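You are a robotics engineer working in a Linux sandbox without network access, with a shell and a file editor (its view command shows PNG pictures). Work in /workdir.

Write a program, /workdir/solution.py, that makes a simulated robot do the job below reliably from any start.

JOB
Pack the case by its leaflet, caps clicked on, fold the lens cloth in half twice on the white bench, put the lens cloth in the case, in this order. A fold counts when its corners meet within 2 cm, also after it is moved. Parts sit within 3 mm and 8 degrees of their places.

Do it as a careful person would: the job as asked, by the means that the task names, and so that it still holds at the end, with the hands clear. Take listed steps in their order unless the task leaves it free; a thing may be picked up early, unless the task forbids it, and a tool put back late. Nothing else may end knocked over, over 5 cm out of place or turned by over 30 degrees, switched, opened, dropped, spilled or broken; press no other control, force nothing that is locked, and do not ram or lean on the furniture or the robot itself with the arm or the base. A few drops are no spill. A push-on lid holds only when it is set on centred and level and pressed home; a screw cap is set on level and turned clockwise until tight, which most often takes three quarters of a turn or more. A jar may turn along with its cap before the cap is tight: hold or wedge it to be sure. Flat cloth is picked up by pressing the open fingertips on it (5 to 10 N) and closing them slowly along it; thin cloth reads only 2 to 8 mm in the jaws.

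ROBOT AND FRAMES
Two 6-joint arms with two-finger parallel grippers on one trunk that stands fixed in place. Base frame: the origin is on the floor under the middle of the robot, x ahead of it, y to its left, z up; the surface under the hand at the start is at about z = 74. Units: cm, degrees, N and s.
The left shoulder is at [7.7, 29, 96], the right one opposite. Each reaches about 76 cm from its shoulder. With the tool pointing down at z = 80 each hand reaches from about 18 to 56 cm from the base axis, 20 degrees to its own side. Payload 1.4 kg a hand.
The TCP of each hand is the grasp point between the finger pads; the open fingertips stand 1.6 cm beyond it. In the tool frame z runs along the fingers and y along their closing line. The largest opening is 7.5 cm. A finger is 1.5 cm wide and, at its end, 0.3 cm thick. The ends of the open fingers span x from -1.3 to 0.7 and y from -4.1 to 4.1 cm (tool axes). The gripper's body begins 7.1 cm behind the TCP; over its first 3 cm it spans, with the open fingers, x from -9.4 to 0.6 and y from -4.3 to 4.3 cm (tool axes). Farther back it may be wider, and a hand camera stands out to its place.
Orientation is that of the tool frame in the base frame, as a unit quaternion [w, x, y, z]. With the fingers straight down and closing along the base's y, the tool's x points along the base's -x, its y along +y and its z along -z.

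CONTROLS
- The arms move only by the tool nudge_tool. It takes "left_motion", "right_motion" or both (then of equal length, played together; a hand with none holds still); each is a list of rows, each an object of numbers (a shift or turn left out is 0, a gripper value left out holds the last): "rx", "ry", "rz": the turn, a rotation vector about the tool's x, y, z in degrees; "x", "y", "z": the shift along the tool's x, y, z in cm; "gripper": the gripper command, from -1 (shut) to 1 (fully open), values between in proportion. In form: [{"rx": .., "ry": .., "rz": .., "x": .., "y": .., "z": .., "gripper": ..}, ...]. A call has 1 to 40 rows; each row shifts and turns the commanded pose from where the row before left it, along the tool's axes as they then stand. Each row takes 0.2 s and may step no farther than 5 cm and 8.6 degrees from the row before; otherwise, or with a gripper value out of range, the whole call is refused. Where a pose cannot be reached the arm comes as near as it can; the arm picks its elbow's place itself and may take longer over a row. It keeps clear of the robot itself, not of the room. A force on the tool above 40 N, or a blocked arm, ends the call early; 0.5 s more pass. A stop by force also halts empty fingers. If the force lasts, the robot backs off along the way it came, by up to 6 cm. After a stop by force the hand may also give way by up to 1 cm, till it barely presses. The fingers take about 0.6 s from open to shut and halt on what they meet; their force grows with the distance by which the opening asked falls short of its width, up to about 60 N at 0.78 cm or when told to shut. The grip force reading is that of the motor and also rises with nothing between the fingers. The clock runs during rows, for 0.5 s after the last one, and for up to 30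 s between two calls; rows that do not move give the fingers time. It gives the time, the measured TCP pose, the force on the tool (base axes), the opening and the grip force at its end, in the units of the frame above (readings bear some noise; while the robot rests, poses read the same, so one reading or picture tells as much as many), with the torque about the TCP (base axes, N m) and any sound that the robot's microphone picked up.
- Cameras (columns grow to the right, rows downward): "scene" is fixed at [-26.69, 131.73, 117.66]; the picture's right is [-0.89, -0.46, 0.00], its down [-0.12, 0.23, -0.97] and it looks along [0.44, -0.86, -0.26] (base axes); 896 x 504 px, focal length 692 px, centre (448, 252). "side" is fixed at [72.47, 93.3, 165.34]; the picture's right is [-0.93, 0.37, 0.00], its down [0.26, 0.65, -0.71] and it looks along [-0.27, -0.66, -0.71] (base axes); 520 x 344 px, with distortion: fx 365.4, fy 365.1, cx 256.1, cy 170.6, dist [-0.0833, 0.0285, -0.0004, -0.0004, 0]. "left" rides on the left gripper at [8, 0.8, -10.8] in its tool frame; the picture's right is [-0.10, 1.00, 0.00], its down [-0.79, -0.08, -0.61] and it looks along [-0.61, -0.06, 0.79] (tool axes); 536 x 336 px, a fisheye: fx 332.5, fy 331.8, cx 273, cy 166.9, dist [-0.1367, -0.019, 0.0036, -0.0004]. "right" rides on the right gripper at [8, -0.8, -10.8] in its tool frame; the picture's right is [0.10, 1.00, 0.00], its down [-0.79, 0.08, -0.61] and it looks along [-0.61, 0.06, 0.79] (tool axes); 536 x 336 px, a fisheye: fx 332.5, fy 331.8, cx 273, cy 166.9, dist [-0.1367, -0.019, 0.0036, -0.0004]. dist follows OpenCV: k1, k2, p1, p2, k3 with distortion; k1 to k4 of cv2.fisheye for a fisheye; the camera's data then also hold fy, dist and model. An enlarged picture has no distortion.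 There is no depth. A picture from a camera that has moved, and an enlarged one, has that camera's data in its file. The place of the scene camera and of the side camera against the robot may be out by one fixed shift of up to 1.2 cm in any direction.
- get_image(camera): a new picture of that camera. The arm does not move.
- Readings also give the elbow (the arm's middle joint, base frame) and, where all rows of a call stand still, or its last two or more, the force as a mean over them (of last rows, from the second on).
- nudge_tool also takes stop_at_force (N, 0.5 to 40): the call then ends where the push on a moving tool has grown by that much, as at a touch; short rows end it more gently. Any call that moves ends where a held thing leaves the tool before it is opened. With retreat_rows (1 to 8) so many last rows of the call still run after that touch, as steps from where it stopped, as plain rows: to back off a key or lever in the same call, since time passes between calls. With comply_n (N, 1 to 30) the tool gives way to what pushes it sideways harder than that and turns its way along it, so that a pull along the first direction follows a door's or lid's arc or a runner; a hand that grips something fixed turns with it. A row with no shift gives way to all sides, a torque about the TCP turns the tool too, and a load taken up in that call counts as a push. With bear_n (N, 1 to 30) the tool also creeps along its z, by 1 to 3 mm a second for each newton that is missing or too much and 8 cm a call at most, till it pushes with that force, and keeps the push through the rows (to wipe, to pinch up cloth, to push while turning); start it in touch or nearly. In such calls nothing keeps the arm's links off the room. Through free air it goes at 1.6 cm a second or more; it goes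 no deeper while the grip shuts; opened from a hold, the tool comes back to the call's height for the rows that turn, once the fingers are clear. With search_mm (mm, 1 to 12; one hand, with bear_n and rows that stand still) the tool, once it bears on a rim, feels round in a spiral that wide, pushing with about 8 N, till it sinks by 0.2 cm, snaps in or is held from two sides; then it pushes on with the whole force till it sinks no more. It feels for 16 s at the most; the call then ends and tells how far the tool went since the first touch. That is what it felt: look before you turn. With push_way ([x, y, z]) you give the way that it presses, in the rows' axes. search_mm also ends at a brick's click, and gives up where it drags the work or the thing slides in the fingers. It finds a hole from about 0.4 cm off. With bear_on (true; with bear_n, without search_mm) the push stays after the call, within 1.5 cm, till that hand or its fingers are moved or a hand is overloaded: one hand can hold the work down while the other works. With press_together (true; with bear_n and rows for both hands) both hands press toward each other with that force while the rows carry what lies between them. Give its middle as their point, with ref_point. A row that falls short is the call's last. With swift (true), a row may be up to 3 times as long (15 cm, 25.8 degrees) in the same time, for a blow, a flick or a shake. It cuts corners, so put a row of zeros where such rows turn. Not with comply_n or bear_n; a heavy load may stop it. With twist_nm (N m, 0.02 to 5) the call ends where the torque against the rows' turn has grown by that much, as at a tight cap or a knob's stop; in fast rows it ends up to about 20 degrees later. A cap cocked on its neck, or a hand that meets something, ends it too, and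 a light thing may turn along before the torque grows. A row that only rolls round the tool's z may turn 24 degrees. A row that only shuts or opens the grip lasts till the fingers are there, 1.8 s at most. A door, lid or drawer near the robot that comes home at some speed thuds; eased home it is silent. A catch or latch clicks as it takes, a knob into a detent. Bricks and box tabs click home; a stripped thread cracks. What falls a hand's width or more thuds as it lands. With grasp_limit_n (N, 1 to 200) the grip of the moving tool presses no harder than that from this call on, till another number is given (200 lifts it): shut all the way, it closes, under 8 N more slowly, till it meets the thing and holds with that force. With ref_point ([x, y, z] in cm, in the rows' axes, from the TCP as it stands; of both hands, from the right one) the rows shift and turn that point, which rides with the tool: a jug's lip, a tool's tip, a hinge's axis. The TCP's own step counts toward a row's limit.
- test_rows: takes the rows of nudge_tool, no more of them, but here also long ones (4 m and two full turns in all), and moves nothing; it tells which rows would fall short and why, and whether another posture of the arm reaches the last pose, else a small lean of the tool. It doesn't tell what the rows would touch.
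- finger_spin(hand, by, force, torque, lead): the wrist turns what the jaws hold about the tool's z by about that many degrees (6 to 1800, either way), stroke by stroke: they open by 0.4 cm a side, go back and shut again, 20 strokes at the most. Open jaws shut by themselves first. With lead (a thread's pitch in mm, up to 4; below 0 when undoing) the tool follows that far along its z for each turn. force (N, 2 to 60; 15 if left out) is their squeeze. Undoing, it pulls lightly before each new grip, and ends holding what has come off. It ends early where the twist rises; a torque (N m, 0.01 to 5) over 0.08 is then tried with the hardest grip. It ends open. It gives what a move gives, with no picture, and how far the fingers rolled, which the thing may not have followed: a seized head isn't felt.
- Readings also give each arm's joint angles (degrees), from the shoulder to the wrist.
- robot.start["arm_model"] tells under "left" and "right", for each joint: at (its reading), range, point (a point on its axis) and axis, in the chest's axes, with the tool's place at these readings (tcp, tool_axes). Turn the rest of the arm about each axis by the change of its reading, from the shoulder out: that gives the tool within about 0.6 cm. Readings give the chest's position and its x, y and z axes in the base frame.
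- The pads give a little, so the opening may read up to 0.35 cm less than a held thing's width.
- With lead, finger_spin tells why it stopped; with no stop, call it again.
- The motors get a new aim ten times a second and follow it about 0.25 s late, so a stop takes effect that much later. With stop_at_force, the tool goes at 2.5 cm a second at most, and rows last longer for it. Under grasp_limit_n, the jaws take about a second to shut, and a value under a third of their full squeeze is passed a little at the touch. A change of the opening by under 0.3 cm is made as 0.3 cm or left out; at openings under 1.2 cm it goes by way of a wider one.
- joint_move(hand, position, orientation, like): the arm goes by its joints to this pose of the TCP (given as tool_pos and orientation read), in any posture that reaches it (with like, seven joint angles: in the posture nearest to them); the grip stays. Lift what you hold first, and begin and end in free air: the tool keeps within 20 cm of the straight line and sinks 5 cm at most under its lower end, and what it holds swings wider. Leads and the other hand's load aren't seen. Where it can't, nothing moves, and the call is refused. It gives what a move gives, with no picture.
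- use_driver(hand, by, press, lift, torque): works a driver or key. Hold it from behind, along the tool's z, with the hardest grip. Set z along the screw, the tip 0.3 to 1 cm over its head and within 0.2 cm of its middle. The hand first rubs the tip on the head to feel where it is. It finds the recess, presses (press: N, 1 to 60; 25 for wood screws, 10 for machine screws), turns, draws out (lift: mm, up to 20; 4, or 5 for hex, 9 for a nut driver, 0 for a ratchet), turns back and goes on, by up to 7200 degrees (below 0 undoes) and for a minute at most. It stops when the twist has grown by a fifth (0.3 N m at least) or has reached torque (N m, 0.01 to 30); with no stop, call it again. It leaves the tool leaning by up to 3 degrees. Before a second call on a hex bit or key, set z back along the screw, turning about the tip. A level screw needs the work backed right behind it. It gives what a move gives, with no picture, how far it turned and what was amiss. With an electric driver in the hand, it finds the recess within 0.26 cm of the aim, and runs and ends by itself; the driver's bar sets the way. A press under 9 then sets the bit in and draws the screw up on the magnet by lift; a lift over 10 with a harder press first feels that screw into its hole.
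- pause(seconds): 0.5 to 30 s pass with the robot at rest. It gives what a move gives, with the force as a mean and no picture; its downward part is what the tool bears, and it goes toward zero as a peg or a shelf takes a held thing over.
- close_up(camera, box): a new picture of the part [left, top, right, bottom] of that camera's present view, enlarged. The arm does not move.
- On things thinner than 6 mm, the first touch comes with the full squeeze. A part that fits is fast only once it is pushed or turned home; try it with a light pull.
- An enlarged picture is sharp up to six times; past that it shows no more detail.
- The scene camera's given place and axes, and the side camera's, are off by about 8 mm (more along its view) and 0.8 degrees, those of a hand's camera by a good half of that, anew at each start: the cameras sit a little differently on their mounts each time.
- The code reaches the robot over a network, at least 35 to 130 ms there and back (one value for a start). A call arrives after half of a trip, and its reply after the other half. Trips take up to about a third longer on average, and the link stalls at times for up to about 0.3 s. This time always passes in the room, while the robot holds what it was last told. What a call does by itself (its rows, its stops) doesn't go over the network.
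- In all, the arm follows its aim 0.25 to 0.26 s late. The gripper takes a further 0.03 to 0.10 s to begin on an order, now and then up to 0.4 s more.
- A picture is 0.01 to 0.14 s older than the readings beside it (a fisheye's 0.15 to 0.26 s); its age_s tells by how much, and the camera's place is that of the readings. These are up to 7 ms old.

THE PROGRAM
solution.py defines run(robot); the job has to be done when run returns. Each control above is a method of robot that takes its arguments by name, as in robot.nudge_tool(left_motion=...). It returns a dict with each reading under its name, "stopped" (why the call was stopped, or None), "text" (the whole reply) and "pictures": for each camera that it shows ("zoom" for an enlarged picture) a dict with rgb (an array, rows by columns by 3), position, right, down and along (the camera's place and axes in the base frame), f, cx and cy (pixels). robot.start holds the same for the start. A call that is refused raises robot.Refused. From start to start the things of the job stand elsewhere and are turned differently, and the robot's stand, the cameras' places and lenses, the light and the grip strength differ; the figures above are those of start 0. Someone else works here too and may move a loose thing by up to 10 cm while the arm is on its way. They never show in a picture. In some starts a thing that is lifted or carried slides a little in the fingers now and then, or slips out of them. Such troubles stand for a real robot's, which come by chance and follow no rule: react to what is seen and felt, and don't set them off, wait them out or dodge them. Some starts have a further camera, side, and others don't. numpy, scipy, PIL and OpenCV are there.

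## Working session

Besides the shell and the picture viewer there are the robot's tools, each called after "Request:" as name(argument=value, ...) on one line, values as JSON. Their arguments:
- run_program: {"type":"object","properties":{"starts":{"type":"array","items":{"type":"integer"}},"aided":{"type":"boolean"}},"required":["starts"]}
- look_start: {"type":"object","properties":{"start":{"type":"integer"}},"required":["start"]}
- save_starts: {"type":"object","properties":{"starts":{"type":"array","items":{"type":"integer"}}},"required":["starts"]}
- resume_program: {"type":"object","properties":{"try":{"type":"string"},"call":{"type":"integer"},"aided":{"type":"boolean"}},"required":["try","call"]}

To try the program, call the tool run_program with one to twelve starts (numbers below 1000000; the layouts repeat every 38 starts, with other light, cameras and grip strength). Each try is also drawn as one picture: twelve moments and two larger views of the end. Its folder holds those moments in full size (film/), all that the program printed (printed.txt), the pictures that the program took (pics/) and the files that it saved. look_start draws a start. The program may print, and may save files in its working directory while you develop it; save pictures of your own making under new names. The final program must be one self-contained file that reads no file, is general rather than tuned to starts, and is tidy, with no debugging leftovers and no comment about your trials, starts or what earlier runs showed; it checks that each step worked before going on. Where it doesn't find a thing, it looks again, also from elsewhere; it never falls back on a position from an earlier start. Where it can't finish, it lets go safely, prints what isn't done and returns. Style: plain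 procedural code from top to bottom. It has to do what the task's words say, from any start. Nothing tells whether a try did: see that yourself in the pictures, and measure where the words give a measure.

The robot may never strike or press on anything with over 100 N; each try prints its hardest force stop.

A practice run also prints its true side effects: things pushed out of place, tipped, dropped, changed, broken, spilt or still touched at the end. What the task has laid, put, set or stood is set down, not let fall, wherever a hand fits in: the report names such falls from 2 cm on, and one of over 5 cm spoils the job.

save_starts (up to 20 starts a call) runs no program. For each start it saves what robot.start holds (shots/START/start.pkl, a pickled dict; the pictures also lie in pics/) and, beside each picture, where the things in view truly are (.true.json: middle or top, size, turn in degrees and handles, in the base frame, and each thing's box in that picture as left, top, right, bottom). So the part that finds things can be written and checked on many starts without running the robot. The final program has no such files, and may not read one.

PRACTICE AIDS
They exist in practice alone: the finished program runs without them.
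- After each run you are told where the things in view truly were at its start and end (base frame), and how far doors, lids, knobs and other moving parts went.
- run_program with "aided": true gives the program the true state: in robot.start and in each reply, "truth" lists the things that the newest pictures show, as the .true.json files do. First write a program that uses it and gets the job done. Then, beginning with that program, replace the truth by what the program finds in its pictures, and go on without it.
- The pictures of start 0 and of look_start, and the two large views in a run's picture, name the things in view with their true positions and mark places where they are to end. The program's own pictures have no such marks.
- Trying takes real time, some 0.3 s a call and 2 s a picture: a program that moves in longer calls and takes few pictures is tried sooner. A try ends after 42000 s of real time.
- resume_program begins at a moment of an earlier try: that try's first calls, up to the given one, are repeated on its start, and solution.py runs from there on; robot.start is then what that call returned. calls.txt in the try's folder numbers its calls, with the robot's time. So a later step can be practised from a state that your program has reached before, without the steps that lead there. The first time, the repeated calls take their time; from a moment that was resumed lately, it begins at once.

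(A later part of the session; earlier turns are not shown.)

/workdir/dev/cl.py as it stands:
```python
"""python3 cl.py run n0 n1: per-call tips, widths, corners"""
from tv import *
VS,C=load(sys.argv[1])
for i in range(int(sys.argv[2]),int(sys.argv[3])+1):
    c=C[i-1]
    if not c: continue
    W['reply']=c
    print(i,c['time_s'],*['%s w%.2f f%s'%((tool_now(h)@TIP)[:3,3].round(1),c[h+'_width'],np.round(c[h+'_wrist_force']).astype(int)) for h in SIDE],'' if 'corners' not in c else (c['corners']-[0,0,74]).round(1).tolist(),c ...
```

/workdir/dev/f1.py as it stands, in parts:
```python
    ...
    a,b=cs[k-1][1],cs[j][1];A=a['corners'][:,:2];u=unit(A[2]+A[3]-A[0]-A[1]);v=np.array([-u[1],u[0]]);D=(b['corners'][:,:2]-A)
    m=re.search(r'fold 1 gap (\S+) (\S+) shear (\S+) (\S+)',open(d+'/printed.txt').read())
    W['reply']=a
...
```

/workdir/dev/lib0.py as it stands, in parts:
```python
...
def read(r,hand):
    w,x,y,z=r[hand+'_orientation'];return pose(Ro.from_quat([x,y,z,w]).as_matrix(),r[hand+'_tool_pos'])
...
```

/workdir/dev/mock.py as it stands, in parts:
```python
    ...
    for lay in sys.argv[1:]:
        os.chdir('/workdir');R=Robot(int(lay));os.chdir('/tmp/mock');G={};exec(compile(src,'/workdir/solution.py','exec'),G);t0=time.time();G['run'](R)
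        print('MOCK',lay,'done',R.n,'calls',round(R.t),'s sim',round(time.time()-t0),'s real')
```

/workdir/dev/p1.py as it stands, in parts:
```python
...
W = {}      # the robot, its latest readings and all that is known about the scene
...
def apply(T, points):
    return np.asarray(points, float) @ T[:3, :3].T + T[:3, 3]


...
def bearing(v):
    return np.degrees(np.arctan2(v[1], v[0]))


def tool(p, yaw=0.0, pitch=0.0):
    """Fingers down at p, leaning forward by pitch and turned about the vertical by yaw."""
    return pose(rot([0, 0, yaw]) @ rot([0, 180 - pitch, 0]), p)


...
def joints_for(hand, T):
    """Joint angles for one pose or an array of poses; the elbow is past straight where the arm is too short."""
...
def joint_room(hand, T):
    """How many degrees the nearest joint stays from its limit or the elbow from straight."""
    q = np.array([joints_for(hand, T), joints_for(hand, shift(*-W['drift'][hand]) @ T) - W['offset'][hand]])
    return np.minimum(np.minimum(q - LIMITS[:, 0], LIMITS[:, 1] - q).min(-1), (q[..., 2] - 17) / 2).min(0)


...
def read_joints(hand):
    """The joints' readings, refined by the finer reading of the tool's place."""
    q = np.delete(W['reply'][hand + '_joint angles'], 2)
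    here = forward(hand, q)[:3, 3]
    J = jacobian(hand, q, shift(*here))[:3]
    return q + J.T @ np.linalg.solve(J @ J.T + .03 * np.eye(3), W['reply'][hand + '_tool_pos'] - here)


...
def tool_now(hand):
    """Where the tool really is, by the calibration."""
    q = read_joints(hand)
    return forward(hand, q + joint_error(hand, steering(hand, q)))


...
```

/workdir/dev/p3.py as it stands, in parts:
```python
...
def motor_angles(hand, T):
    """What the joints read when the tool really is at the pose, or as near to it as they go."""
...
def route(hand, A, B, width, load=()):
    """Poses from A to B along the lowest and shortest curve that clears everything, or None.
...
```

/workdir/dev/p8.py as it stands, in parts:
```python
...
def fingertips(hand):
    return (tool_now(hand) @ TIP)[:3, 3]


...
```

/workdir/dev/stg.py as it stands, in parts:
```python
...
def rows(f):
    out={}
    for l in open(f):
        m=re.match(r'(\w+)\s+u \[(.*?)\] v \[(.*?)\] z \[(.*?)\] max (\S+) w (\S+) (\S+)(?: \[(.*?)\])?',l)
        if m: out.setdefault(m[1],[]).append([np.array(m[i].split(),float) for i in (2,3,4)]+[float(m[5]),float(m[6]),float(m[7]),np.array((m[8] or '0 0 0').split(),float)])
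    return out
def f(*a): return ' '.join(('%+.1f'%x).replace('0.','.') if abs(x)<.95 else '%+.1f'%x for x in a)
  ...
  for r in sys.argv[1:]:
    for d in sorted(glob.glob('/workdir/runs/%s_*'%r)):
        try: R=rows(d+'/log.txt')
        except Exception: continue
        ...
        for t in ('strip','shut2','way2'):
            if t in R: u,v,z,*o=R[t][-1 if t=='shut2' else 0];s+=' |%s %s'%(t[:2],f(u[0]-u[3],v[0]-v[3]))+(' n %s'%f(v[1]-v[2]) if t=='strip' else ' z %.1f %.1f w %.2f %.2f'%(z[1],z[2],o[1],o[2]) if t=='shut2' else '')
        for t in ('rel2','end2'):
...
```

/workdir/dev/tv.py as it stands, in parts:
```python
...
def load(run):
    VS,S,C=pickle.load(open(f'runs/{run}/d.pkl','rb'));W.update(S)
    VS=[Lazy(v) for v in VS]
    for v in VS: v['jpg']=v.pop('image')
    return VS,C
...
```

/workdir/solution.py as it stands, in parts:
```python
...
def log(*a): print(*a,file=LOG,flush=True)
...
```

```bash
cd /workdir/dev; cat > sc.py <<'E'
"""all first scoops: parameters, near-end offset, displacements"""
import sys,glob,re,numpy as np
from stg import rows,f
for r in sys.argv[1:]:
  for d in sorted(glob.glob('/workdir/runs/%s_*'%r)):
    try: R=rows(d+'/log.txt');u,v,z,_,g,_,t=R['landed2'][0];U,V,Z,_,w,wr,T=R['shut2'][0];S=open(d+'/solution.py').read()
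    except Exception: continue
    L=open(d+'/printed.txt').read();var=re.findall(r'^\{.*?\}',L)
    print(d.split('/')[-1].replace('_start',':')[:8],'g%.1f'%g,'off',f(u[1]-u[2],v[1]-v[2]),'| end',f(U[2]-u[2],U[1]-u[2]),'far',f(U[3]-u[3],U[0]-u[0],V[0]-V[3]-v[0]+v[3]),'z %.1f %.1f w %.2f %.2f'%(Z[2],Z[1],w,wr),'tip',f(T[0]-t[0]),*var)
E
python3 sc.py 0[5-7]? 08[0-6] 091 092 | ./sq 110; for r in $(ls -d ../runs/0[6-8]?_* | cut -c9-11 | sort -u); do f=$(ls ../runs/${r}_*/solution.py | head -1); echo -n "$r:$(grep -m1 -o '^GAPE[^#]*' $f | tr -d ' ') "; done
```

```text
066:46 g5.0 off +.6 +.1 | end +3.2 +3.2 far -.4 -.5 -.0 z .1 .3 w .43 .47 tip +1.5
067:46 g5.0 off +.6 +.1 | end +2.9 +3.0 far -.4 -.5 +.1 z .1 .4 w .51 .47 tip +1.5
068:49 g3.6 off +1.5 -.0 | end +.2 +1.8 far -.8 -1.4 +.2 z .1 .3 w .68 .86 tip +1.1
068:52 g4.3 off +1.7 -.1 | end +2.8 +2.8 far -.5 -.7 +.2 z .1 1.4 w .20 .43 tip +1.6
068:61 g6.5 off +1.8 -.3 | end +4.1 +4.0 far -.8 -.6 -.1 z .1 2.8 w .29 .97 tip +1.9
068:68 g5.0 off +2.0 -.2 | end +3.0 +3.1 far -.5 -.6 +.0 z .1 1.3 w .23 .43 tip +1.5
069:106 g6.5 off +.2 -.4 | end +3.8 +3.6 far -.5 -.5 +.0 z .2 .3 w .84 .99 tip +1.4
069:156 g6.5 off +.2 -.1 | end +4.2 +4.2 far -.5 -.7 -.0 z .2 .8 w .36 .43 tip +1.9
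069:81 g6.4 off +.5 +.0 | end +3.9 +4.0 far -.6 -.7 +.2 z .0 .2 w .88 1.00 tip +2.0
069:84 g6.5 off +.8 +.7 | end +3.2 +4.6 far -.6 -.6 +.1 z .1 1.0 w .23 .30 tip +2.2
069:87 g6.5 off +.2 -.1 | end +4.5 +4.5 far -.5 -.5 -.0 z .1 1.1 w .24 .27 tip +2.3
069:99 g6.5 off +.2 -.3 | end +4.4 +4.2 far -.4 -.3 +.0 z .0 .2 w .87 .41 tip +2.0
070:119 g4.6 off +.2 -.1 | end +2.4 +2.3 far -.6 -.7 +.1 z .1 1.2 w .84 .38 tip +1.4 {'over': 1}
070:122 g4.7 off +.3 +.2 | end +2.6 +2.6 far -.6 -.7 +.0 z .0 .4 w .22 .26 tip +1.5 {'over': 1}
070:125 g4.7 off -.0 -.1 | end +2.9 +2.9 far -.9 -2.4 +1.5 z .6 .9 w .25 .62 tip +1.5 {'over': 1}
070:137 g4.7 off +.1 -.1 | end +2.5 +2.3 far -.7 -.9 +.1 z .4 2.2 w .81 .25 tip +1.3 {'over': 1}
070:144 g4.7 off +.1 -.3 | end +2.5 +2.6 far -1.0 -1.0 +.2 z .1 .4 w .20 .28 tip +1.1 {'over': 1}
070:157 g4.7 off +.3 +.1 | end +2.7 +2.1 far -.5 -.6 +.1 z .0 .7 w .25 .25 tip +1.6 {'inl': 2.8}
070:160 g4.6 off +.5 -.7 | end +2.7 +2.4 far -.6 -.6 +.0 z .0 1.9 w .25 .25 tip +1.5 {'inl': 4}
070:163 g4.7 off +.0 +.0 | end +1.8 +1.1 far -.7 -1.9 +1.3 z .2 1.6 w .29 .29 tip +1.4 {'inl': 4}
070:175 g4.7 off +.6 -.1 | end +2.6 +2.6 far -.5 -1.0 +.5 z 1.3 3.4 w .18 .40 tip +1.4 {'inl': 4}
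070:182 g4.7 off +.2 -.4 | end +1.7 +1.6 far -.8 -.7 +.1 z .0 .7 w .54 .29 tip +1.5 {'inl': 2.8}
070:194 g4.7 off +.1 +.4 | end +2.8 +2.7 far -.7 -.9 -.0 z .1 .1 w .24 .66 tip +1.5 {'over': 1}
071:195 g4.7 off -.2 +.3 | end +2.9 +2.9 far -.2 -.4 -.2 z .3 .4 w .22 .44 tip +1.8 {'roll': -45}
071:198 g4.7 off -.0 +.2 | end +3.0 +2.9 far -.2 -.3 -.2 z .0 .2 w .44 .44 tip +2.0 {'roll': -30}
071:201 g4.7 off +.1 +.1 | end +2.8 +2.5 far -.3 -.5 +.1 z .0 .2 w .26 .55 tip +1.7 {'roll': -30}
071:213 g4.7 off -.3 -.1 | end +3.3 +3.2 far -.1 -.2 +.0 z .8 .4 w .22 .30 tip +2.2 {'roll': -30}
071:220 g4.7 off -.2 -.4 | end +2.6 +2.6 far -.4 -.5 +.1 z .1 .3 w .22 .53 tip +1.6 {'roll': -45}
071:233 g4.7 off +.7 +.1 | end +2.9 +3.0 far -.2 -.7 +.5 z .1 .8 w .16 1.00 tip +2.0
071:236 g4.7 off +.4 -.3 | end +3.1 +3.1 far -.2 -.3 +.0 z .2 .4 w .26 .25 tip +1.9
071:239 g4.7 off +.7 -.2 | end +3.1 +3.1 far -.3 -.8 +.4 z .1 2.8 w .21 .43 tip +1.8 {'roll': 30}
071:251 g4.7 off +.7 -.1 | end +3.2 +3.2 far -.1 -.5 +.6 z .1 1.1 w .25 .49 tip +2.1 {'roll': 30}
071:258 g4.7 off +.6 -.3 | end +3.2 +3.2 far -.3 -.4 +.2 z .0 .4 w .29 .51 tip +1.9
071:270 g4.7 off -.2 -.0 | end +3.1 +3.1 far -.2 -.2 -.0 z .1 .6 w .21 .24 tip +2.2 {'roll': -45}
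071:308 g4.7 off +.1 -.1 | end +3.4 +3.3 far -.3 -.2 +.0 z .0 .3 w .25 .25 tip +2.1
074:271 g4.7 off +.6 -.1 | end +3.1 +3.1 far -.3 -.5 +.2 z .0 2.8 w .21 .26 tip +2.1 {'nip': 2.0}
074:274 g4.7 off +.5 -.1 | end +3.3 +3.2 far -.2 -.2 +.1 z .2 .3 w .25 .25 tip +2.0 {'reopen': 0}
074:277 g4.7 off -.1 -.3 | end +3.0 +2.9 far -.3 -.2 +.1 z .0 .5 w .27 .26 tip +2.0 {'reopen': 0}
074:289 g4.7 off +.5 -.3 | end +3.1 +2.9 far -.3 -.2 -.1 z .1 1.5 w .90 .27 tip +2.2 {'reopen': 0}
074:296 g4.7 off +.5 -.2 | end +3.2 +3.3 far -.3 -.3 +.1 z .2 .6 w .53 .26 tip +1.8 {'nip': 2.0}
074:309 g4.7 off +.7 +.2 | end +3.1 +3.0 far -.2 -.4 +.1 z .1 2.8 w .21 .26 tip +2.0
074:312 g4.7 off +.8 +.3 | end +3.5 +3.4 far -.3 -.3 +.0 z .2 3.2 w .22 .76 tip +2.0 {'again': 1}
074:315 g4.7 off +.5 +.2 | end +3.1 +3.2 far -.3 -.4 -.0 z .1 .4 w .73 .28 tip +1.9 {'again': 1}
074:327 g4.7 off +.4 -.1 | end +3.0 +3.0 far -.3 -.4 +.1 z .1 .3 w .24 .22 tip +2.0 {'again': 1}
074:334 g4.6 off +.7 -.3 | end +3.2 +3.1 far -.2 -.4 +.1 z .3 .6 w .29 .67 tip +1.9
074:346 g4.7 off +.0 -.2 | end +3.3 +3.2 far -.2 -.2 +.0 z .0 .4 w .25 .25 tip +1.9 {'nip': 2.0}
074:384 g4.7 off +.3 -.0 | end +3.0 +3.0 far -.3 -.3 -.1 z .1 .3 w .46 .46 tip +1.8
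077:347 g5.3 off +.5 -.6 | end +3.7 +3.7 far -.2 -.1 -.0 z .1 .5 w .42 .22 tip +2.2
077:350 g5.3 off +1.5 +1.1 | end +4.0 +4.0 far -.2 -.3 -.1 z .1 1.7 w .16 1.00 tip +2.4
077:353 g5.3 off +.8 +.1 | end +3.3 +3.2 far -.2 -.8 +.5 z .1 2.8 w .21 .61 tip +1.9
077:365 g5.3 off +.7 -.2 | end +3.2 +3.1 far -.1 -.2 +.0 z .1 1.3 w .93 .26 tip +2.3
077:372 g5.3 off +.9 -.4 | end +3.7 +3.8 far -.2 -.3 +.2 z .2 .4 w .22 .43 tip +2.1
077:385 g5.3 off -.6 +.1 | end +2.9 +2.9 far -.2 -.3 +.2 z .2 .2 w .18 .16 tip +2.4 {'axis': 0}
077:410 g5.4 off -3.3 -1.7 | end +.3 -4.1 far -3.4 -2.5 -.3 z .2 .1 w .16 .36 tip +2.2 {'axis': 0}
077:422 g5.3 off +.6 -.1 | end +3.7 +3.7 far -.3 -2.0 +2.2 z .2 .9 w .30 .46 tip +2.2
083:500 g4.7 off +.5 -.4 | end +3.3 +3.3 far -.1 -.1 +.1 z .2 .4 w .28 .25 tip +2.0
083:501 g4.7 off +.6 +.0 | end +3.2 +3.0 far -.2 -.4 +.0 z .2 1.6 w .75 .23 tip +1.9
083:502 g4.7 off +.8 +.2 | end +3.1 +3.1 far -.3 -.5 +.2 z .1 .8 w .17 .28 tip +2.1
083:504 g4.7 off +.6 +.0 | end +3.1 +3.0 far -.4 -.4 +.0 z .3 .7 w .84 .25 tip +1.8
083:505 g4.7 off +.1 -1.0 | end +3.1 +3.0 far -.1 -.2 -.1 z .1 1.2 w .88 .35 tip +2.4
083:513 g4.7 off +.0 -.2 | end +3.4 +3.5 far -.5 -2.7 +2.5 z .1 1.0 w .21 .45 tip +1.8
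083:520 g4.7 off +.3 -.2 | end +3.3 +3.2 far -.1 -.1 -.2 z .0 .3 w .25 .27 tip +2.4
086:1030 g4.7 off +.3 -.1 | end +4.0 +3.7 far +.0 +.0 +.0 z .3 .7 w .23 .00 tip +2.7
086:1031 g4.7 off +.2 -.2 | end +4.8 +4.8 far +.1 +.0 +.5 z .4 .6 w .35 .97 tip +3.7
086:1034 g4.7 off +.7 +.1 | end +4.4 +4.2 far -.3 -.6 +.7 z .8 4.1 w .23 .26 tip +3.1
086:1037 g4.7 off +2.6 +3.0 | end +.3 +4.1 far -.3 -1.5 +1.3 z .1 .1 w .16 .22 tip +2.5
086:1049 g4.7 off +.4 -.1 | end +3.9 +3.8 far -.2 -.2 +.2 z .2 2.8 w .21 .24 tip +2.8
086:1056 g4.7 off +.8 -.3 | end +3.9 +3.9 far -.4 -.5 +.4 z .2 2.7 w .26 .23 tip +2.6
091:1075 g4.7 off +.4 +.0 | end +2.9 +2.8 far -.5 -.7 +.2 z .0 .3 w .25 .29 tip +1.5
091:1094 g4.7 off +.6 -.3 | end +2.9 +3.0 far -.3 -.7 +.5 z .1 .5 w .28 .25 tip +1.5
091:1106 g4.7 off +.3 -.2 | end +3.3 +3.3 far -.5 -.7 +.3 z .1 .4 w .25 .28 tip +2.2
091:1107 g4.7 off +.5 -.3 | end +3.0 +3.0 far -.3 -.4 +.1 z .1 .4 w .23 .26 tip +1.7
091:1113 g4.7 off +.3 -.0 | end +2.9 +2.8 far -.5 -.5 -.0 z .1 .4 w .27 .36 tip +1.7
091:1125 g4.7 off +1.4 +.1 | end +3.2 +3.2 far -.3 -.6 +.2 z .1 1.8 w .23 .23 tip +2.0
091:1132 g4.7 off +.4 -.3 | end +3.0 +3.0 far -.3 -.5 +.1 z .0 .4 w .27 .49 tip +1.8
091:1144 g4.7 off +.4 -.1 | end +3.1 +3.0 far -.3 -.5 +.3 z .1 .6 w .27 .27 tip +1.7
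091:1145 g4.7 off +.5 -.3 | end +3.2 +3.1 far -.5 -.6 -.1 z .2 .5 w .26 .27 tip +2.0
091:1151 g4.7 off +.3 -.1 | end +2.8 +2.8 far -.2 -.6 +.5 z .1 .3 w .43 .27 tip +1.7
092:1163 g4.7 off +1.9 -.0 | end +3.2 +3.2 far -.3 -.4 +.3 z .1 1.5 w .22 .22 tip +2.0
092:1170 g4.7 off +.8 -.3 | end +2.4 +3.0 far -.2 -.4 +.2 z .2 1.5 w .88 .41 tip +1.7
092:1182 g4.7 off +.4 -.0 | end +3.3 +3.2 far -.2 -.4 +.3 z .1 .5 w .24 .00 tip +2.0
092:1183 g4.7 off +.6 -.1 | end +2.9 +3.0 far -.4 -.6 +.3 z 1.4 2.0 w .16 .20 tip +1.8
092:1189 g4.7 off +.6 +.0 | end +3.1 +3.0 far -.3 -.6 +.1 z .1 .4 w .24 .27 tip +1.9
092:1201 g4.7 off +.7 +.4 | end +2.8 +2.7 far -.3 -1.4 +1.8 z 1.3 1.7 w .17 .25 tip +2.0
092:1208 g4.7 off +.8 -.4 | end +2.9 +2.9 far -.3 -.5 +.4 z .1 .5 w .29 .25 tip +1.7
092:1220 g4.6 off +1.5 +.1 | end +3.0 +3.0 far -.4 -.6 +.2 z 1.2 1.6 w .20 .48 tip +1.9
092:1221 g4.7 off +.5 -.2 | end +2.9 +2.9 far -.3 -1.5 +2.1 z .2 .7 w .18 .26 tip +2.0
092:1227 g4.7 off +.8 +.6 | end +3.2 +3.2 far -.4 -.2 +.2 z .1 2.7 w .23 .23 tip +2.2
092:1262 g4.7 off +.8 +.1 | end +2.7 +2.7 far -.6 -1.1 +.8 z .9 .9 w .62 .52 tip +1.6
092:1300 g4.7 off +.5 -.2 | end +2.5 +2.7 far -.4 -.5 +.1 z .1 1.0 w .85 .25 tip +1.9
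060:GAPE=[4.2] 061:GAPE=[4.2] 062:GAPE=[4.2] 063:GAPE=[4.2] 064:GAPE=[4.2] 065:GAPE=[4.2] 066: 067: 068: 069: 070: 071: 072: 073: 074: 075: 076: 077: 078: 079: 080: 081: 082: 083: 084: 085: 086: 087:GAPE=4.9 088:GAPE=4.9 089:GAPE=4.9 
```

```bash
cd /workdir; ls -d runs/08[7-9]* runs/090*; for s in 087_start1030 087_start1031 087_start1049 087_start1068; do echo == $s; sed -n '/STAGE STRIP/,/^way2/p' runs/$s/log.txt | grep -v -E "^cost|^pair|aim|STAGE" | head -19 | dev/sq 130; done; grep -n "squeeze" dev/p8_old.py dev/p8_v[2-9].py | cut -c1-140; grep -ln "grasp_limit\|squeeze" dev/x*.py | tr '\n' ' '
```

```text
runs/087_start1030
runs/087_start1031
runs/087_start1034
runs/087_start1037
runs/087_start1049
runs/087_start1056
runs/087_start1068
runs/087_start1072
runs/088_start1034
runs/088_start1072
runs/088_start1110
runs/088_start1148
runs/088_start1186
runs/088_start1224
runs/089_start1034
runs/090_start1030
runs/090_start1031
runs/090_start1034
runs/090_start1037
runs/090_start1049
runs/090_start1056
== 087_start1030
strip u [28.7 .5 . 28.1] v [.3 . . -.3] z [.2 .1 .1 .1] max 28.7 w 7.5 7.5 [17. -10.7 16.6] 72
fold [. 35. .] [. 35. .]
 land | -1.2 4.0 4.9 | -1.1 4.1 4.9 [28.7 .5 . 28.1] [.1 .1]
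 close | -1.0 2.0 4.9 | -.9 2.6 4.9 [28.7 .5 . 28.1] [.1 .1]
 close | -1.0 1.2 4.9 | -.8 1.4 4.9 [28.7 .5 . 28.1] [.1 .1]
 close | -1.1 1.6 3.5 | -.9 1.9 3.5 [28.2 .4 -.2 27.7] [.1 .1]
 ! 93 stopped in row 3 (left hand): the force on the tool passed its limit at 40 N (the readings are from after the stop); the com
 close | -1.2 1.6 2.5 | -1.0 1.9 2.5 [28.2 .5 .4 27.7] [.1 .1]
 close | -.2 2.9 1.1 | -.2 3.0 1.2 [28.4 2.6 2.8 27.9] [1. .4]
 close | -.0 3.1 .2 | -.0 3.2 .2 [27.8 3.7 3.7 27.9] [1.3 .]
shut2 u [27.8 3.8 3.9 27.9] v [1.8 -1. -.6 .1] z [.1 1.3 . .1] max 24.2 w .23 .16 [2.9 -1.4 -.] 100
shut2 u [27.8 3.8 3.9 27.9] v [1.8 -1. -.6 .1] z [.1 1.3 . .1] max 24.2 w .23 .16 [2.9 -1.4 -.] 100
way2 u [14.9 .3 -8.7 15.3] v [5.4 -1. -6.7 1.5] z [.1 11.7 3.3 .1] max 26.7 w .23 .16 [-.4 -1.5 10.2] 103
== 087_start1031
strip u [28.6 .4 . 28.2] v [.1 -.2 . -.3] z [.2 .2 .1 .1] max 28.6 w 7.45 7.51 [22.9 -10.9 16.5] 86
fold [. 35. .] [. 35. .]
 land | -1.4 3.5 4.9 | -.7 4.3 4.9 [28.6 .4 . 28.2] [.2 .1]
 close | -1.4 1.5 4.9 | -.6 3.4 4.9 [28.6 .5 . 28.2] [.2 .1]
 close | -1.3 .9 4.9 | -.5 2.9 4.9 [28.6 .5 . 28.2] [.2 .1]
 close | -1.1 1.6 3.5 | -1.1 1.8 3.5 [28.1 .8 .4 27.8] [.2 .1]
 close | -.3 2.2 2.4 | .3 2.9 2.5 [28.2 1.6 1.3 27.8] [.2 .1]
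 close | 1.2 5.8 1.2 | .7 4.5 1.1 [28.3 3.6 3.7 27.9] [.1 .]
 close | 1.4 6.4 .2 | .4 4.4 .3 [28.3 4.9 4.1 28.] [.2 .]
shut2 u [28.3 4.9 4.1 28.] v [.3 -1.5 -.4 -.2] z [.2 .1 . .1] max 24.2 w .19 .3 [4.6 -1.2 -.3] 114
shut2 u [28.3 4.9 4.1 28.] v [.3 -1.5 -.4 -.2] z [.2 .1 . .1] max 24.2 w .19 .3 [4.6 -1.2 -.3] 114
way2 u [17.6 1.7 1.9 16.6] v [-1.5 -1.7 -7.5 -2.4] z [.2 10.9 .1 .1] max 19.2 w .19 .3 [1.4 -1.4 10.4] 117
== 087_start1049
strip u [29. .9 . 28.1] v [.2 .3 . .] z [.1 .1 .1 .1] max 29.0 w 7.5 7.5 [2.6 -10.7 16.4] 74
fold [. 35. .] [. 35. .]
 land | -1.4 3.5 4.9 | -1.1 4.2 4.9 [29. .9 . 28.1] [.1 .1]
 close | -1.2 1.7 4.9 | -.8 3.2 4.9 [29. .9 .1 28.1] [.1 .1]
 close | -1.0 1.5 4.9 | -.6 2.4 4.9 [29. 1.1 .1 28.1] [.1 .1]
 close | -.5 2.2 3.5 | -1.0 2.4 3.5 [28.8 1.6 .2 28.1] [.1 .1]
 close | .3 4.1 2.4 | .1 3.1 2.4 [28.9 2.4 1.6 28.2] [.8 .1]
 close | 1.4 6.3 1.3 | .8 3.7 1.4 [29.8 3.7 4. 29.] [1.2 .]
 close | .8 4.6 .2 | .7 4.2 .2 [30.2 4.3 4.4 29.4] [1.4 .2]
shut2 u [30.2 4.3 4.4 29.4] v [.3 -.2 -.7 .1] z [.1 1.4 .2 .1] max 25.9 w .18 .18 [3.4 -1.8 -.4] 98
shut2 u [30.2 4.3 4.4 29.4] v [.3 -.2 -.7 .1] z [.1 1.4 .2 .1] max 25.9 w .18 .18 [3.4 -1.8 -.4] 98
way2 u [17.5 1. 1. 16.5] v [2.1 -.3 -.8 1.8] z [.1 12. 10.8 .1] max 20.5 w .18 .18 [.1 -2. 10.2] 101
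== 087_start1068
strip u [28.5 .3 . 28.1] v [.4 -. . -.4] z [.2 .1 .1 .1] max 28.5 w 7.49 7.49 [10.1 -9. 16.2] 73
fold [. 35. .] [. 35. .]
 land | -1.3 3.3 4.9 | -1.1 3.8 4.9 [28.5 .3 . 28.1] [.1 .1]
 close | -1.1 1.3 4.9 | -.9 2.3 4.9 [28.5 .4 . 28.1] [.2 .1]
 close | -1.1 1.1 4.9 | -.8 1.4 4.9 [28.5 .4 . 28.1] [.2 .1]
 ! 89 stopped in row 3 (left hand): the force on the tool passed its limit at 46 N (the readings are from after the stop); the com
 close | -1.7 .8 3.5 | -1.5 1.2 3.5 [27.8 -.2 -.6 27.4] [.1 .1]
 close | -.3 2.6 2.4 | -.1 2.8 2.4 [27.8 1.1 -.7 27.4] [.2 .1]
 close | .2 3.3 1.3 | -.1 2.8 1.3 [27.8 2.9 -.7 27.4] [.1 .1]
 close | -.1 3.1 .0 | -.2 2.9 .0 [27.8 2.2 -.7 27.4] [.1 .1]
shut2 u [27.8 2.2 -.7 27.4] v [.5 .3 -.3 -.1] z [.2 .1 .1 .1] max 28.6 w .0 .0 [2.9 -1.2 .1] 97
 land | -1.2 2.3 4.9 | -1.1 2.4 4.8 [27.8 1.9 -.7 27.4] [.2 .1]
 close | -1.0 .9 4.9 | -.9 1.1 4.9 [27.8 1.9 -.7 27.4] [.1 .1]
 close | -.4 1.4 4.9 | -.5 1.2 4.9 [27.8 2.5 -.3 27.4] [.2 .1]
 close | -.4 1.6 3.5 | -.1 2.2 3.5 [27.8 2.4 -.1 27.4] [.2 .1]
 close | .8 2.8 2.3 | .3 2.4 2.3 [27.8 3.7 2.4 27.4] [.2 .4]
 close | .7 2.8 1.2 | .4 2.1 1.2 [27.8 3.6 3.6 27.4] [.6 .2]
 close | -.0 1.5 .0 | .1 1.6 .2 [27.7 4.2 3.8 27.3] [1.1 .1]
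shut2 u [27.7 4.2 3.8 27.3] v [.6 -.7 -1.6 -.1] z [.2 1.1 .1 .1] max 24.1 w .0 .22 [2.9 -1.1 -.1] 114
dev/p8_old.py:109:        W['squeeze'][hand] = 200
dev/p8_v2.py:140:        W['squeeze'][hand] = 200
dev/p8_v3.py:146:        W['squeeze'][hand] = 200
dev/p8_v4.py:125:        W['squeeze'][hand] = 200
dev/p8_v5.py:157:    W['squeeze'].update(dict.fromkeys(hands, 200))
dev/p8_v6.py:11:OPT = dict(gape=5.0, out=.7, hook=0.0, side=0.0, pull=None, endz=.8, stroke=4.5, squeeze=200, inl=1.1, open=4.5)
dev/p8_v6.py:156:    W['squeeze'].update(dict.fromkeys(hands, OPT['squeeze'] if np.any(sweep) else 200))
dev/p8_v7.py:153:    W['squeeze'].update(dict.fromkeys(hands, 200))
dev/p8_v8.py:153:    W['squeeze'].update(dict.fromkeys(hands, 200))
dev/p8_v9.py:151:    W['squeeze'].update(dict.fromkeys(hands, 200))
dev/p8_v9.py:171:    W['squeeze'].update(dict.fromkeys(ends, 200))
dev/x1.py dev/x12.py dev/x13.py dev/x2.py dev/x24.py dev/x3.py 
```

```bash
cd /workdir/dev; sed -n '/^rel2/,$p' ../runs/092_start1262/log.txt | cut -c1-200; python3 cl.py 092_start1262 128 133 | cut -c1-110; cat > rt.py <<'E'
from tv import *
VS,C=load('092_start1262');W['reply']=[c for c in C[:130] if c][-1];hand='right'
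place=np.array([26,-44,103]);target=apply(W['scene']['case'],[-3,6,0]);A=tool_now(hand);print(joints_for(hand,A),W['reply']['right_joint angles'],joints_for(hand,W['reply']['command'][hand]))
P=route(hand,A,tool(place,bearing(target-place),25),7.5)
for T in P: print(T[:3,3],joints_for(hand,T).round(),motor_angles(hand,T).round(),joint_room(hand,T).round())
E
python3 rt.py | ./sq 150
```

```text
rel2    u [15.4 15.  14.  14.4] v [5.5 6.2 6.2 4.7] z [0.1 1.7 1.5 0. ] max 2.3 w 3.45 3.42 [11.8  2.8  7. ] 130
   ! 131 stopped in row 34 (right hand): the arm was blocked; the commanded pose is now the measured one stopped in row 34 (right hand): the arm was blocked; the commanded pose is now the measured one
  MOVED 131 brush [42.3 -1.6 77.8] [51.4 -1.7 75.1] 89 send follow
  MOVED 131 case [58.  -9.5 75.2] [ 66.4 -17.6  75.2] 0 send follow
  TROUBLE <run_path>.Trouble: the right hand met something on its way
STAGE PACKET call 142 308.6 562 (array([41.14, 26.39]), 97.9434723854065, 14.563368797302246, 14.114230155944824)
128 271.7 [43.5 30.9 73.8] w3.41 f[0 0 6] [43.9 21.3 74.5] w3.42 f[17 18 10] [[47.1, 33.4, 0.1], [46.7, 33.9, 
129 273.1 [43.6 30.8 73.9] w3.43 f[1 0 0] [43.9 21.3 74.5] w3.42 f[16 18 11] [[47.2, 33.4, 0.1], [46.8, 33.8, 
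130 275.2 [43.6 30.9 81. ] w3.45 f[-3 -1 -2] [43.4 20.2 75.9] w3.42 f[12 14 -2] [[47.2, 33.5, 0.1], [46.8, 34.
131 284.3 [43.7 30.9 81. ] w3.45 f[0 0 1] [ 55.6 -22.5  79.5] w7.49 f[3 0 0] [[47.2, 33.5, 0.1], [46.7, 34.2, 
132 285.3 [43.6 30.9 81. ] w3.45 f[-1 -1 -1] [ 55.6 -22.5  79.5] w7.49 f[ 0 -1  1] [[47.2, 33.5, 0.1], [46.7, 
133 286.5 [43.6 30.9 81. ] w4.04 f[0 0 0] [ 55.6 -22.5  79.5] w7.49 f[0 0 0] [[47.2, 33.5, 0.1], [46.7, 34.2, 
[50.35 77.77 29.44 42.79 69.56 -41.51] [50.8, 87.4, .0, 8.3, 56.2, 70.5, -41.9] [50.91 59.39 57.87 20.21 71.9 -40.05]
[42.57 19.74 78.36] [51. 74. 35. 41. 71. -40.] [51. 78. 25. 48. 72. -41.] 4.0
[41.54 19.4 78.37] [52. 70. 43. 37. 73. -38.] [52. 73. 37. 43. 73. -39.] 10.0
[40.86 19.02 78.38] [53. 67. 48. 34. 74. -37.] [52. 69. 43. 39. 75. -38.] 13.0
[39.86 18.24 78.38] [53. 64. 56. 31. 76. -35.] [53. 65. 52. 35. 76. -36.] 17.0
[38.89 17.21 78.39] [54. 60. 63. 28. 77. -34.] [54. 61. 60. 32. 78. -35.] 21.0
[37.95 15.94 78.39] [54. 56. 70. 25. 78. -32.] [54. 57. 67. 29. 79. -33.] 25.0
[37.03 14.46 79.38] [54. 52. 76. 24. 79. -31.] [54. 52. 74. 27. 80. -32.] 28.0
[35.84 12.16 80.06] [54. 46. 84. 21. 81. -30.] [54. 46. 82. 25. 81. -31.] 33.0
[34.99 10.22 80.07] [54. 42. 91. 19. 81. -29.] [53. 43. 89. 22. 82. -30.] 36.0
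[34.17 8.11 80.07] [53. 38. 98. 17. 82. -28.] [53. 39. 96. 20. 82. -29.] 39.0
[33.38 5.85 79.26] [52. 35. 105. 13. 82. -27.] [52. 36. 103. 16. 83. -29.] 43.0
[32.62 3.44 79.64] [51. 31. 111. 12. 82. -27.] [51. 32. 109. 15. 83. -28.] 46.0
[31.67 .04 78.99] [49. 27. 119. 8. 82. -27.] [49. 28. 118. 11. 83. -29.] 50.0
[31.22 -1.74 78.31] [48. 26. 124. 5. 82. -27.] [47. 26. 122. 8. 83. -29.] 51.0
[30.36 -5.41 78.28] [45. 21. 131. 3. 82. -29.] [44. 21. 130. 6. 82. -30.] 44.0
[29.76 -8.26 78.26] [42. 17. 137. 2. 81. -30.] [41. 18. 135. 5. 81. -32.] 38.0
[29.38 -10.2 79.49] [39. 12. 139. 5. 80. -31.] [38. 13. 138. 8. 81. -33.] 36.0
[28.85 -13.14 81.29] [35. 5. 142. 11. 79. -34.] [34. 6. 141. 13. 79. -36.] 33.0
[28.36 -16.13 81.32] [30. 1. 146. 12. 77. -38.] [29. 2. 144. 14. 78. -39.] 29.0
[28.06 -18.13 82.78] [26. -4. 147. 17. 76. -40.] [25. -3. 145. 20. 77. -42.] 28.0
[27.77 -20.14 84.62] [21. -10. 146. 25. 75. -44.] [20. -8. 144. 26. 76. -45.] 29.0
[27.38 -23.15 84.64] [13. -12. 148. 28. 73. -50.] [13. -10. 146. 29. 74. -51.] 27.0
[27.15 -25.16 85.31] [8. -14. 147. 32. 71. -55.] [8. -12. 145. 33. 72. -55.] 28.0
[26.94 -27.16 87.32] [2. -17. 144. 40. 70. -60.] [2. -15. 142. 41. 71. -60.] 31.0
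[26.74 -29.14 89.31] [-4. -19. 140. 47. 69. -65.] [-3. -17. 139. 48. 70. -65.] 35.0
[26.57 -31.1 91.29] [-10. -19. 135. 54. 68. -70.] [-9. -17. 134. 55. 69. -70.] 33.0
[26.42 -33.05 93.24] [-16. -19. 130. 61. 67. -75.] [-15. -17. 129. 62. 68. -75.] 26.0
[26.29 -34.96 95.16] [-21. -17. 125. 67. 66. -80.] [-20. -16. 124. 68. 67. -79.] 20.0
[26.19 -36.85 97.05] [-26. -15. 119. 73. 66. -85.] [-25. -14. 118. 74. 67. -83.] 14.0
[26.11 -38.7 98.9] [-31. -13. 113. 78. 66. -88.] [-29. -12. 112. 79. 67. -87.] 9.0
[26.03 -41.4 101.6] [-37. -8. 103. 86. 65. -94.] [-35. -7. 103. 87. 66. -92.] 1.0
[26. -43.15 103.] [-41. -5. 97. 90. 65. -96.] [-38. -4. 97. 87. 66. -95.] -3.0
[26. -44. 103.] [-42. -4. 96. 91. 65. -97.] [-40. -3. 95. 87. 66. -96.] -4.0
```

```bash
cd /workdir/dev; cat > rt.py <<'E'
from tv import *
VS,C=load('092_start1262')
for i in range(112,134):
    c=C[i]
    if c and 'command' in c: W['reply']=c;print(i+1,read_joints('right'),joints_for('right',c['command']['right']).round(1),np.round(c['right_wrist_force']),fingertips('right').round(1),[l[:90] for l in c['text'].split('\n') if 'reach' in l or 'allow' in l][:0])
E
python3 rt.py | ./sq 170; grep -n "^LIMITS" p1.py; sed -n '/^def joint_room/,/^def /p;/^def joints_for/,/^def /p' p1.py
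```

```text
114 [49.78 64.7 58.13 21.73 64.8 -29.9] [49.4 62.9 59.2 20.8 64.2 -29.7] [5. 6. -2.] [40.7 20.2 76.2] []
116 [55.09 68.75 49.48 26.55 82.6 -35.51] [55.4 69.5 49.2 27.2 83.6 -36.1] [-9. -13. 2.] [42. 21.4 75.7] []
119 [54.16 71.75 44.62 28.54 79.81 -39.8] [53.7 73.1 44.2 29.3 79.5 -40.4] [-8. -9. 2.] [42.9 21.8 75.3] []
120 [53.96 71.35 51.59 13.41 88.69 -47.4] [53.5 72.3 52.8 12.7 89.2 -48.2] [3. 6. 1.] [47.3 21.8 75.2] []
121 [51.07 87.41 15.25 41.28 77.51 -42.49] [50.9 93.9 18. 49.2 77.9 -42.] [-1. -1. 12.] [47.6 21.7 74.3] []
122 [48. 89.82 2.71 45.49 69.3 -42.8] [47.9 71.6 44.5 21.9 69.2 -42.1] [8. 9. 4.] [48.9 22.4 79.4] []
123 [48.23 90.09 8.39 52.69 61.59 -35.4] [48.4 75.2 34.5 36. 61.1 -34.4] [17. 15. 3.] [43.1 20.3 74.3] []
124 [52.98 89.21 8.29 52.68 77.51 -39.8] [53.3 73.5 40. 31.1 80. -41.] [15. 17. 10.] [43.7 20.9 74.4] []
125 [51.65 89.48 8.31 53.04 70.41 -51.9] [51.4 78.4 32.1 37.2 71.4 -52.6] [17. 18. 11.] [43.9 21.3 74.5] []
126 [51.67 89.48 8.3 53.03 70.51 -51.8] [51.4 78.4 32.1 37.2 71.4 -52.6] [18. 18. 11.] [43.9 21.3 74.5] []
127 [51.66 89.48 8.3 53.02 70.51 -51.8] [51.4 78.4 32.1 37.2 71.4 -52.6] [16. 18. 10.] [43.9 21.3 74.5] []
128 [51.66 89.48 8.3 53.02 70.51 -51.8] [51.4 78.4 32.1 37.2 71.4 -52.6] [17. 18. 10.] [43.9 21.3 74.5] []
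129 [51.67 89.48 8.3 53.03 70.51 -51.8] [51.4 78.4 32.1 37.2 71.4 -52.6] [16. 18. 11.] [43.9 21.3 74.5] []
130 [50.83 87.42 8.32 56.23 70.49 -41.89] [50.9 59.4 57.9 20.2 71.9 -40.] [12. 14. -2.] [43.4 20.2 75.9] []
132 [8.03 80.98 8.69 87.49 78.79 -33.5] [8. 76. 18.8 82.3 78.8 -33.5] [-. -1. 1.] [55.6 -22.5 79.5] []
133 [8.03 80.98 8.69 87.49 78.79 -33.5] [8. 76. 18.8 82.3 78.8 -33.5] [-. . .] [55.6 -22.5 79.5] []
134 [8.03 80.98 8.69 87.49 78.79 -33.5] [8. 76. 18.8 82.3 78.8 -33.5] [. . -.] [55.6 -22.5 79.5] []
15:LIMITS = np.array([[-148, 173], [-88, 118], [2, 175], [-88, 88], [2, 178], [-118, 118]], float)
def joints_for(hand, T):
    """Joint angles for one pose or an array of poses; the elbow is past straight where the arm is too short."""
    s = SIDE[hand]
    x, z, p = T[..., :3, 0], T[..., :3, 2], T[..., :3, 3]
    wrist = p - 16.63 * z - 4.4 * x - [6, 30 * s, 96]
    azimuth = np.arctan2(wrist[..., 1], wrist[..., 0])
    c, n = np.cos(azimuth), np.sin(azimuth)
    z_out, z_side = z[..., 0] * c + z[..., 1] * n, z[..., 1] * c - z[..., 0] * n
    x_out, x_side = x[..., 0] * c + x[..., 1] * n, x[..., 1] * c - x[..., 0] * n
    dip = np.arctan2(-z[..., 2], z_out)
    dip = np.where(dip < -np.pi / 2, dip + 2 * np.pi, dip)
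    swing = np.arcsin(np.clip(z_side, -1, 1))
    r = np.hypot(wrist[..., 0], wrist[..., 1]) - 2 - 7.4 * np.cos(dip)
    h = wrist[..., 2] + 7.4 * np.sin(dip)
    k = (r * r + h * h - UPPER_ARM ** 2 - FOREARM ** 2) / (2 * UPPER_ARM * FOREARM)
    bend = np.arccos(np.clip(k, -1, 1))
    shoulder = np.arctan2(r, h) - np.arctan2(FOREARM * np.sin(bend), UPPER_ARM + FOREARM * np.cos(bend))
    elbow = bend - ELBOW_BEND
    roll = np.arctan2(np.cos(swing) * x_side - np.sin(swing) * (x_out * np.cos(dip) - x[..., 2] * np.sin(dip)),
                      -x_out * np.sin(dip) - x[..., 2] * np.cos(dip))
    return np.degrees(np.stack([-s * azimuth, shoulder, elbow + np.pi / 2 - 3 * np.maximum(k - 1, 0),
                                dip - shoulder - elbow, np.pi / 2 + s * swing, -s * roll], -1))


def joint_room(hand, T):
def joint_room(hand, T):
    """How many degrees the nearest joint stays from its limit or the elbow from straight."""
    q = np.array([joints_for(hand, T), joints_for(hand, shift(*-W['drift'][hand]) @ T) - W['offset'][hand]])
    return np.minimum(np.minimum(q - LIMITS[:, 0], LIMITS[:, 1] - q).min(-1), (q[..., 2] - 17) / 2).min(0)


def jacobian(hand, q, T):
```

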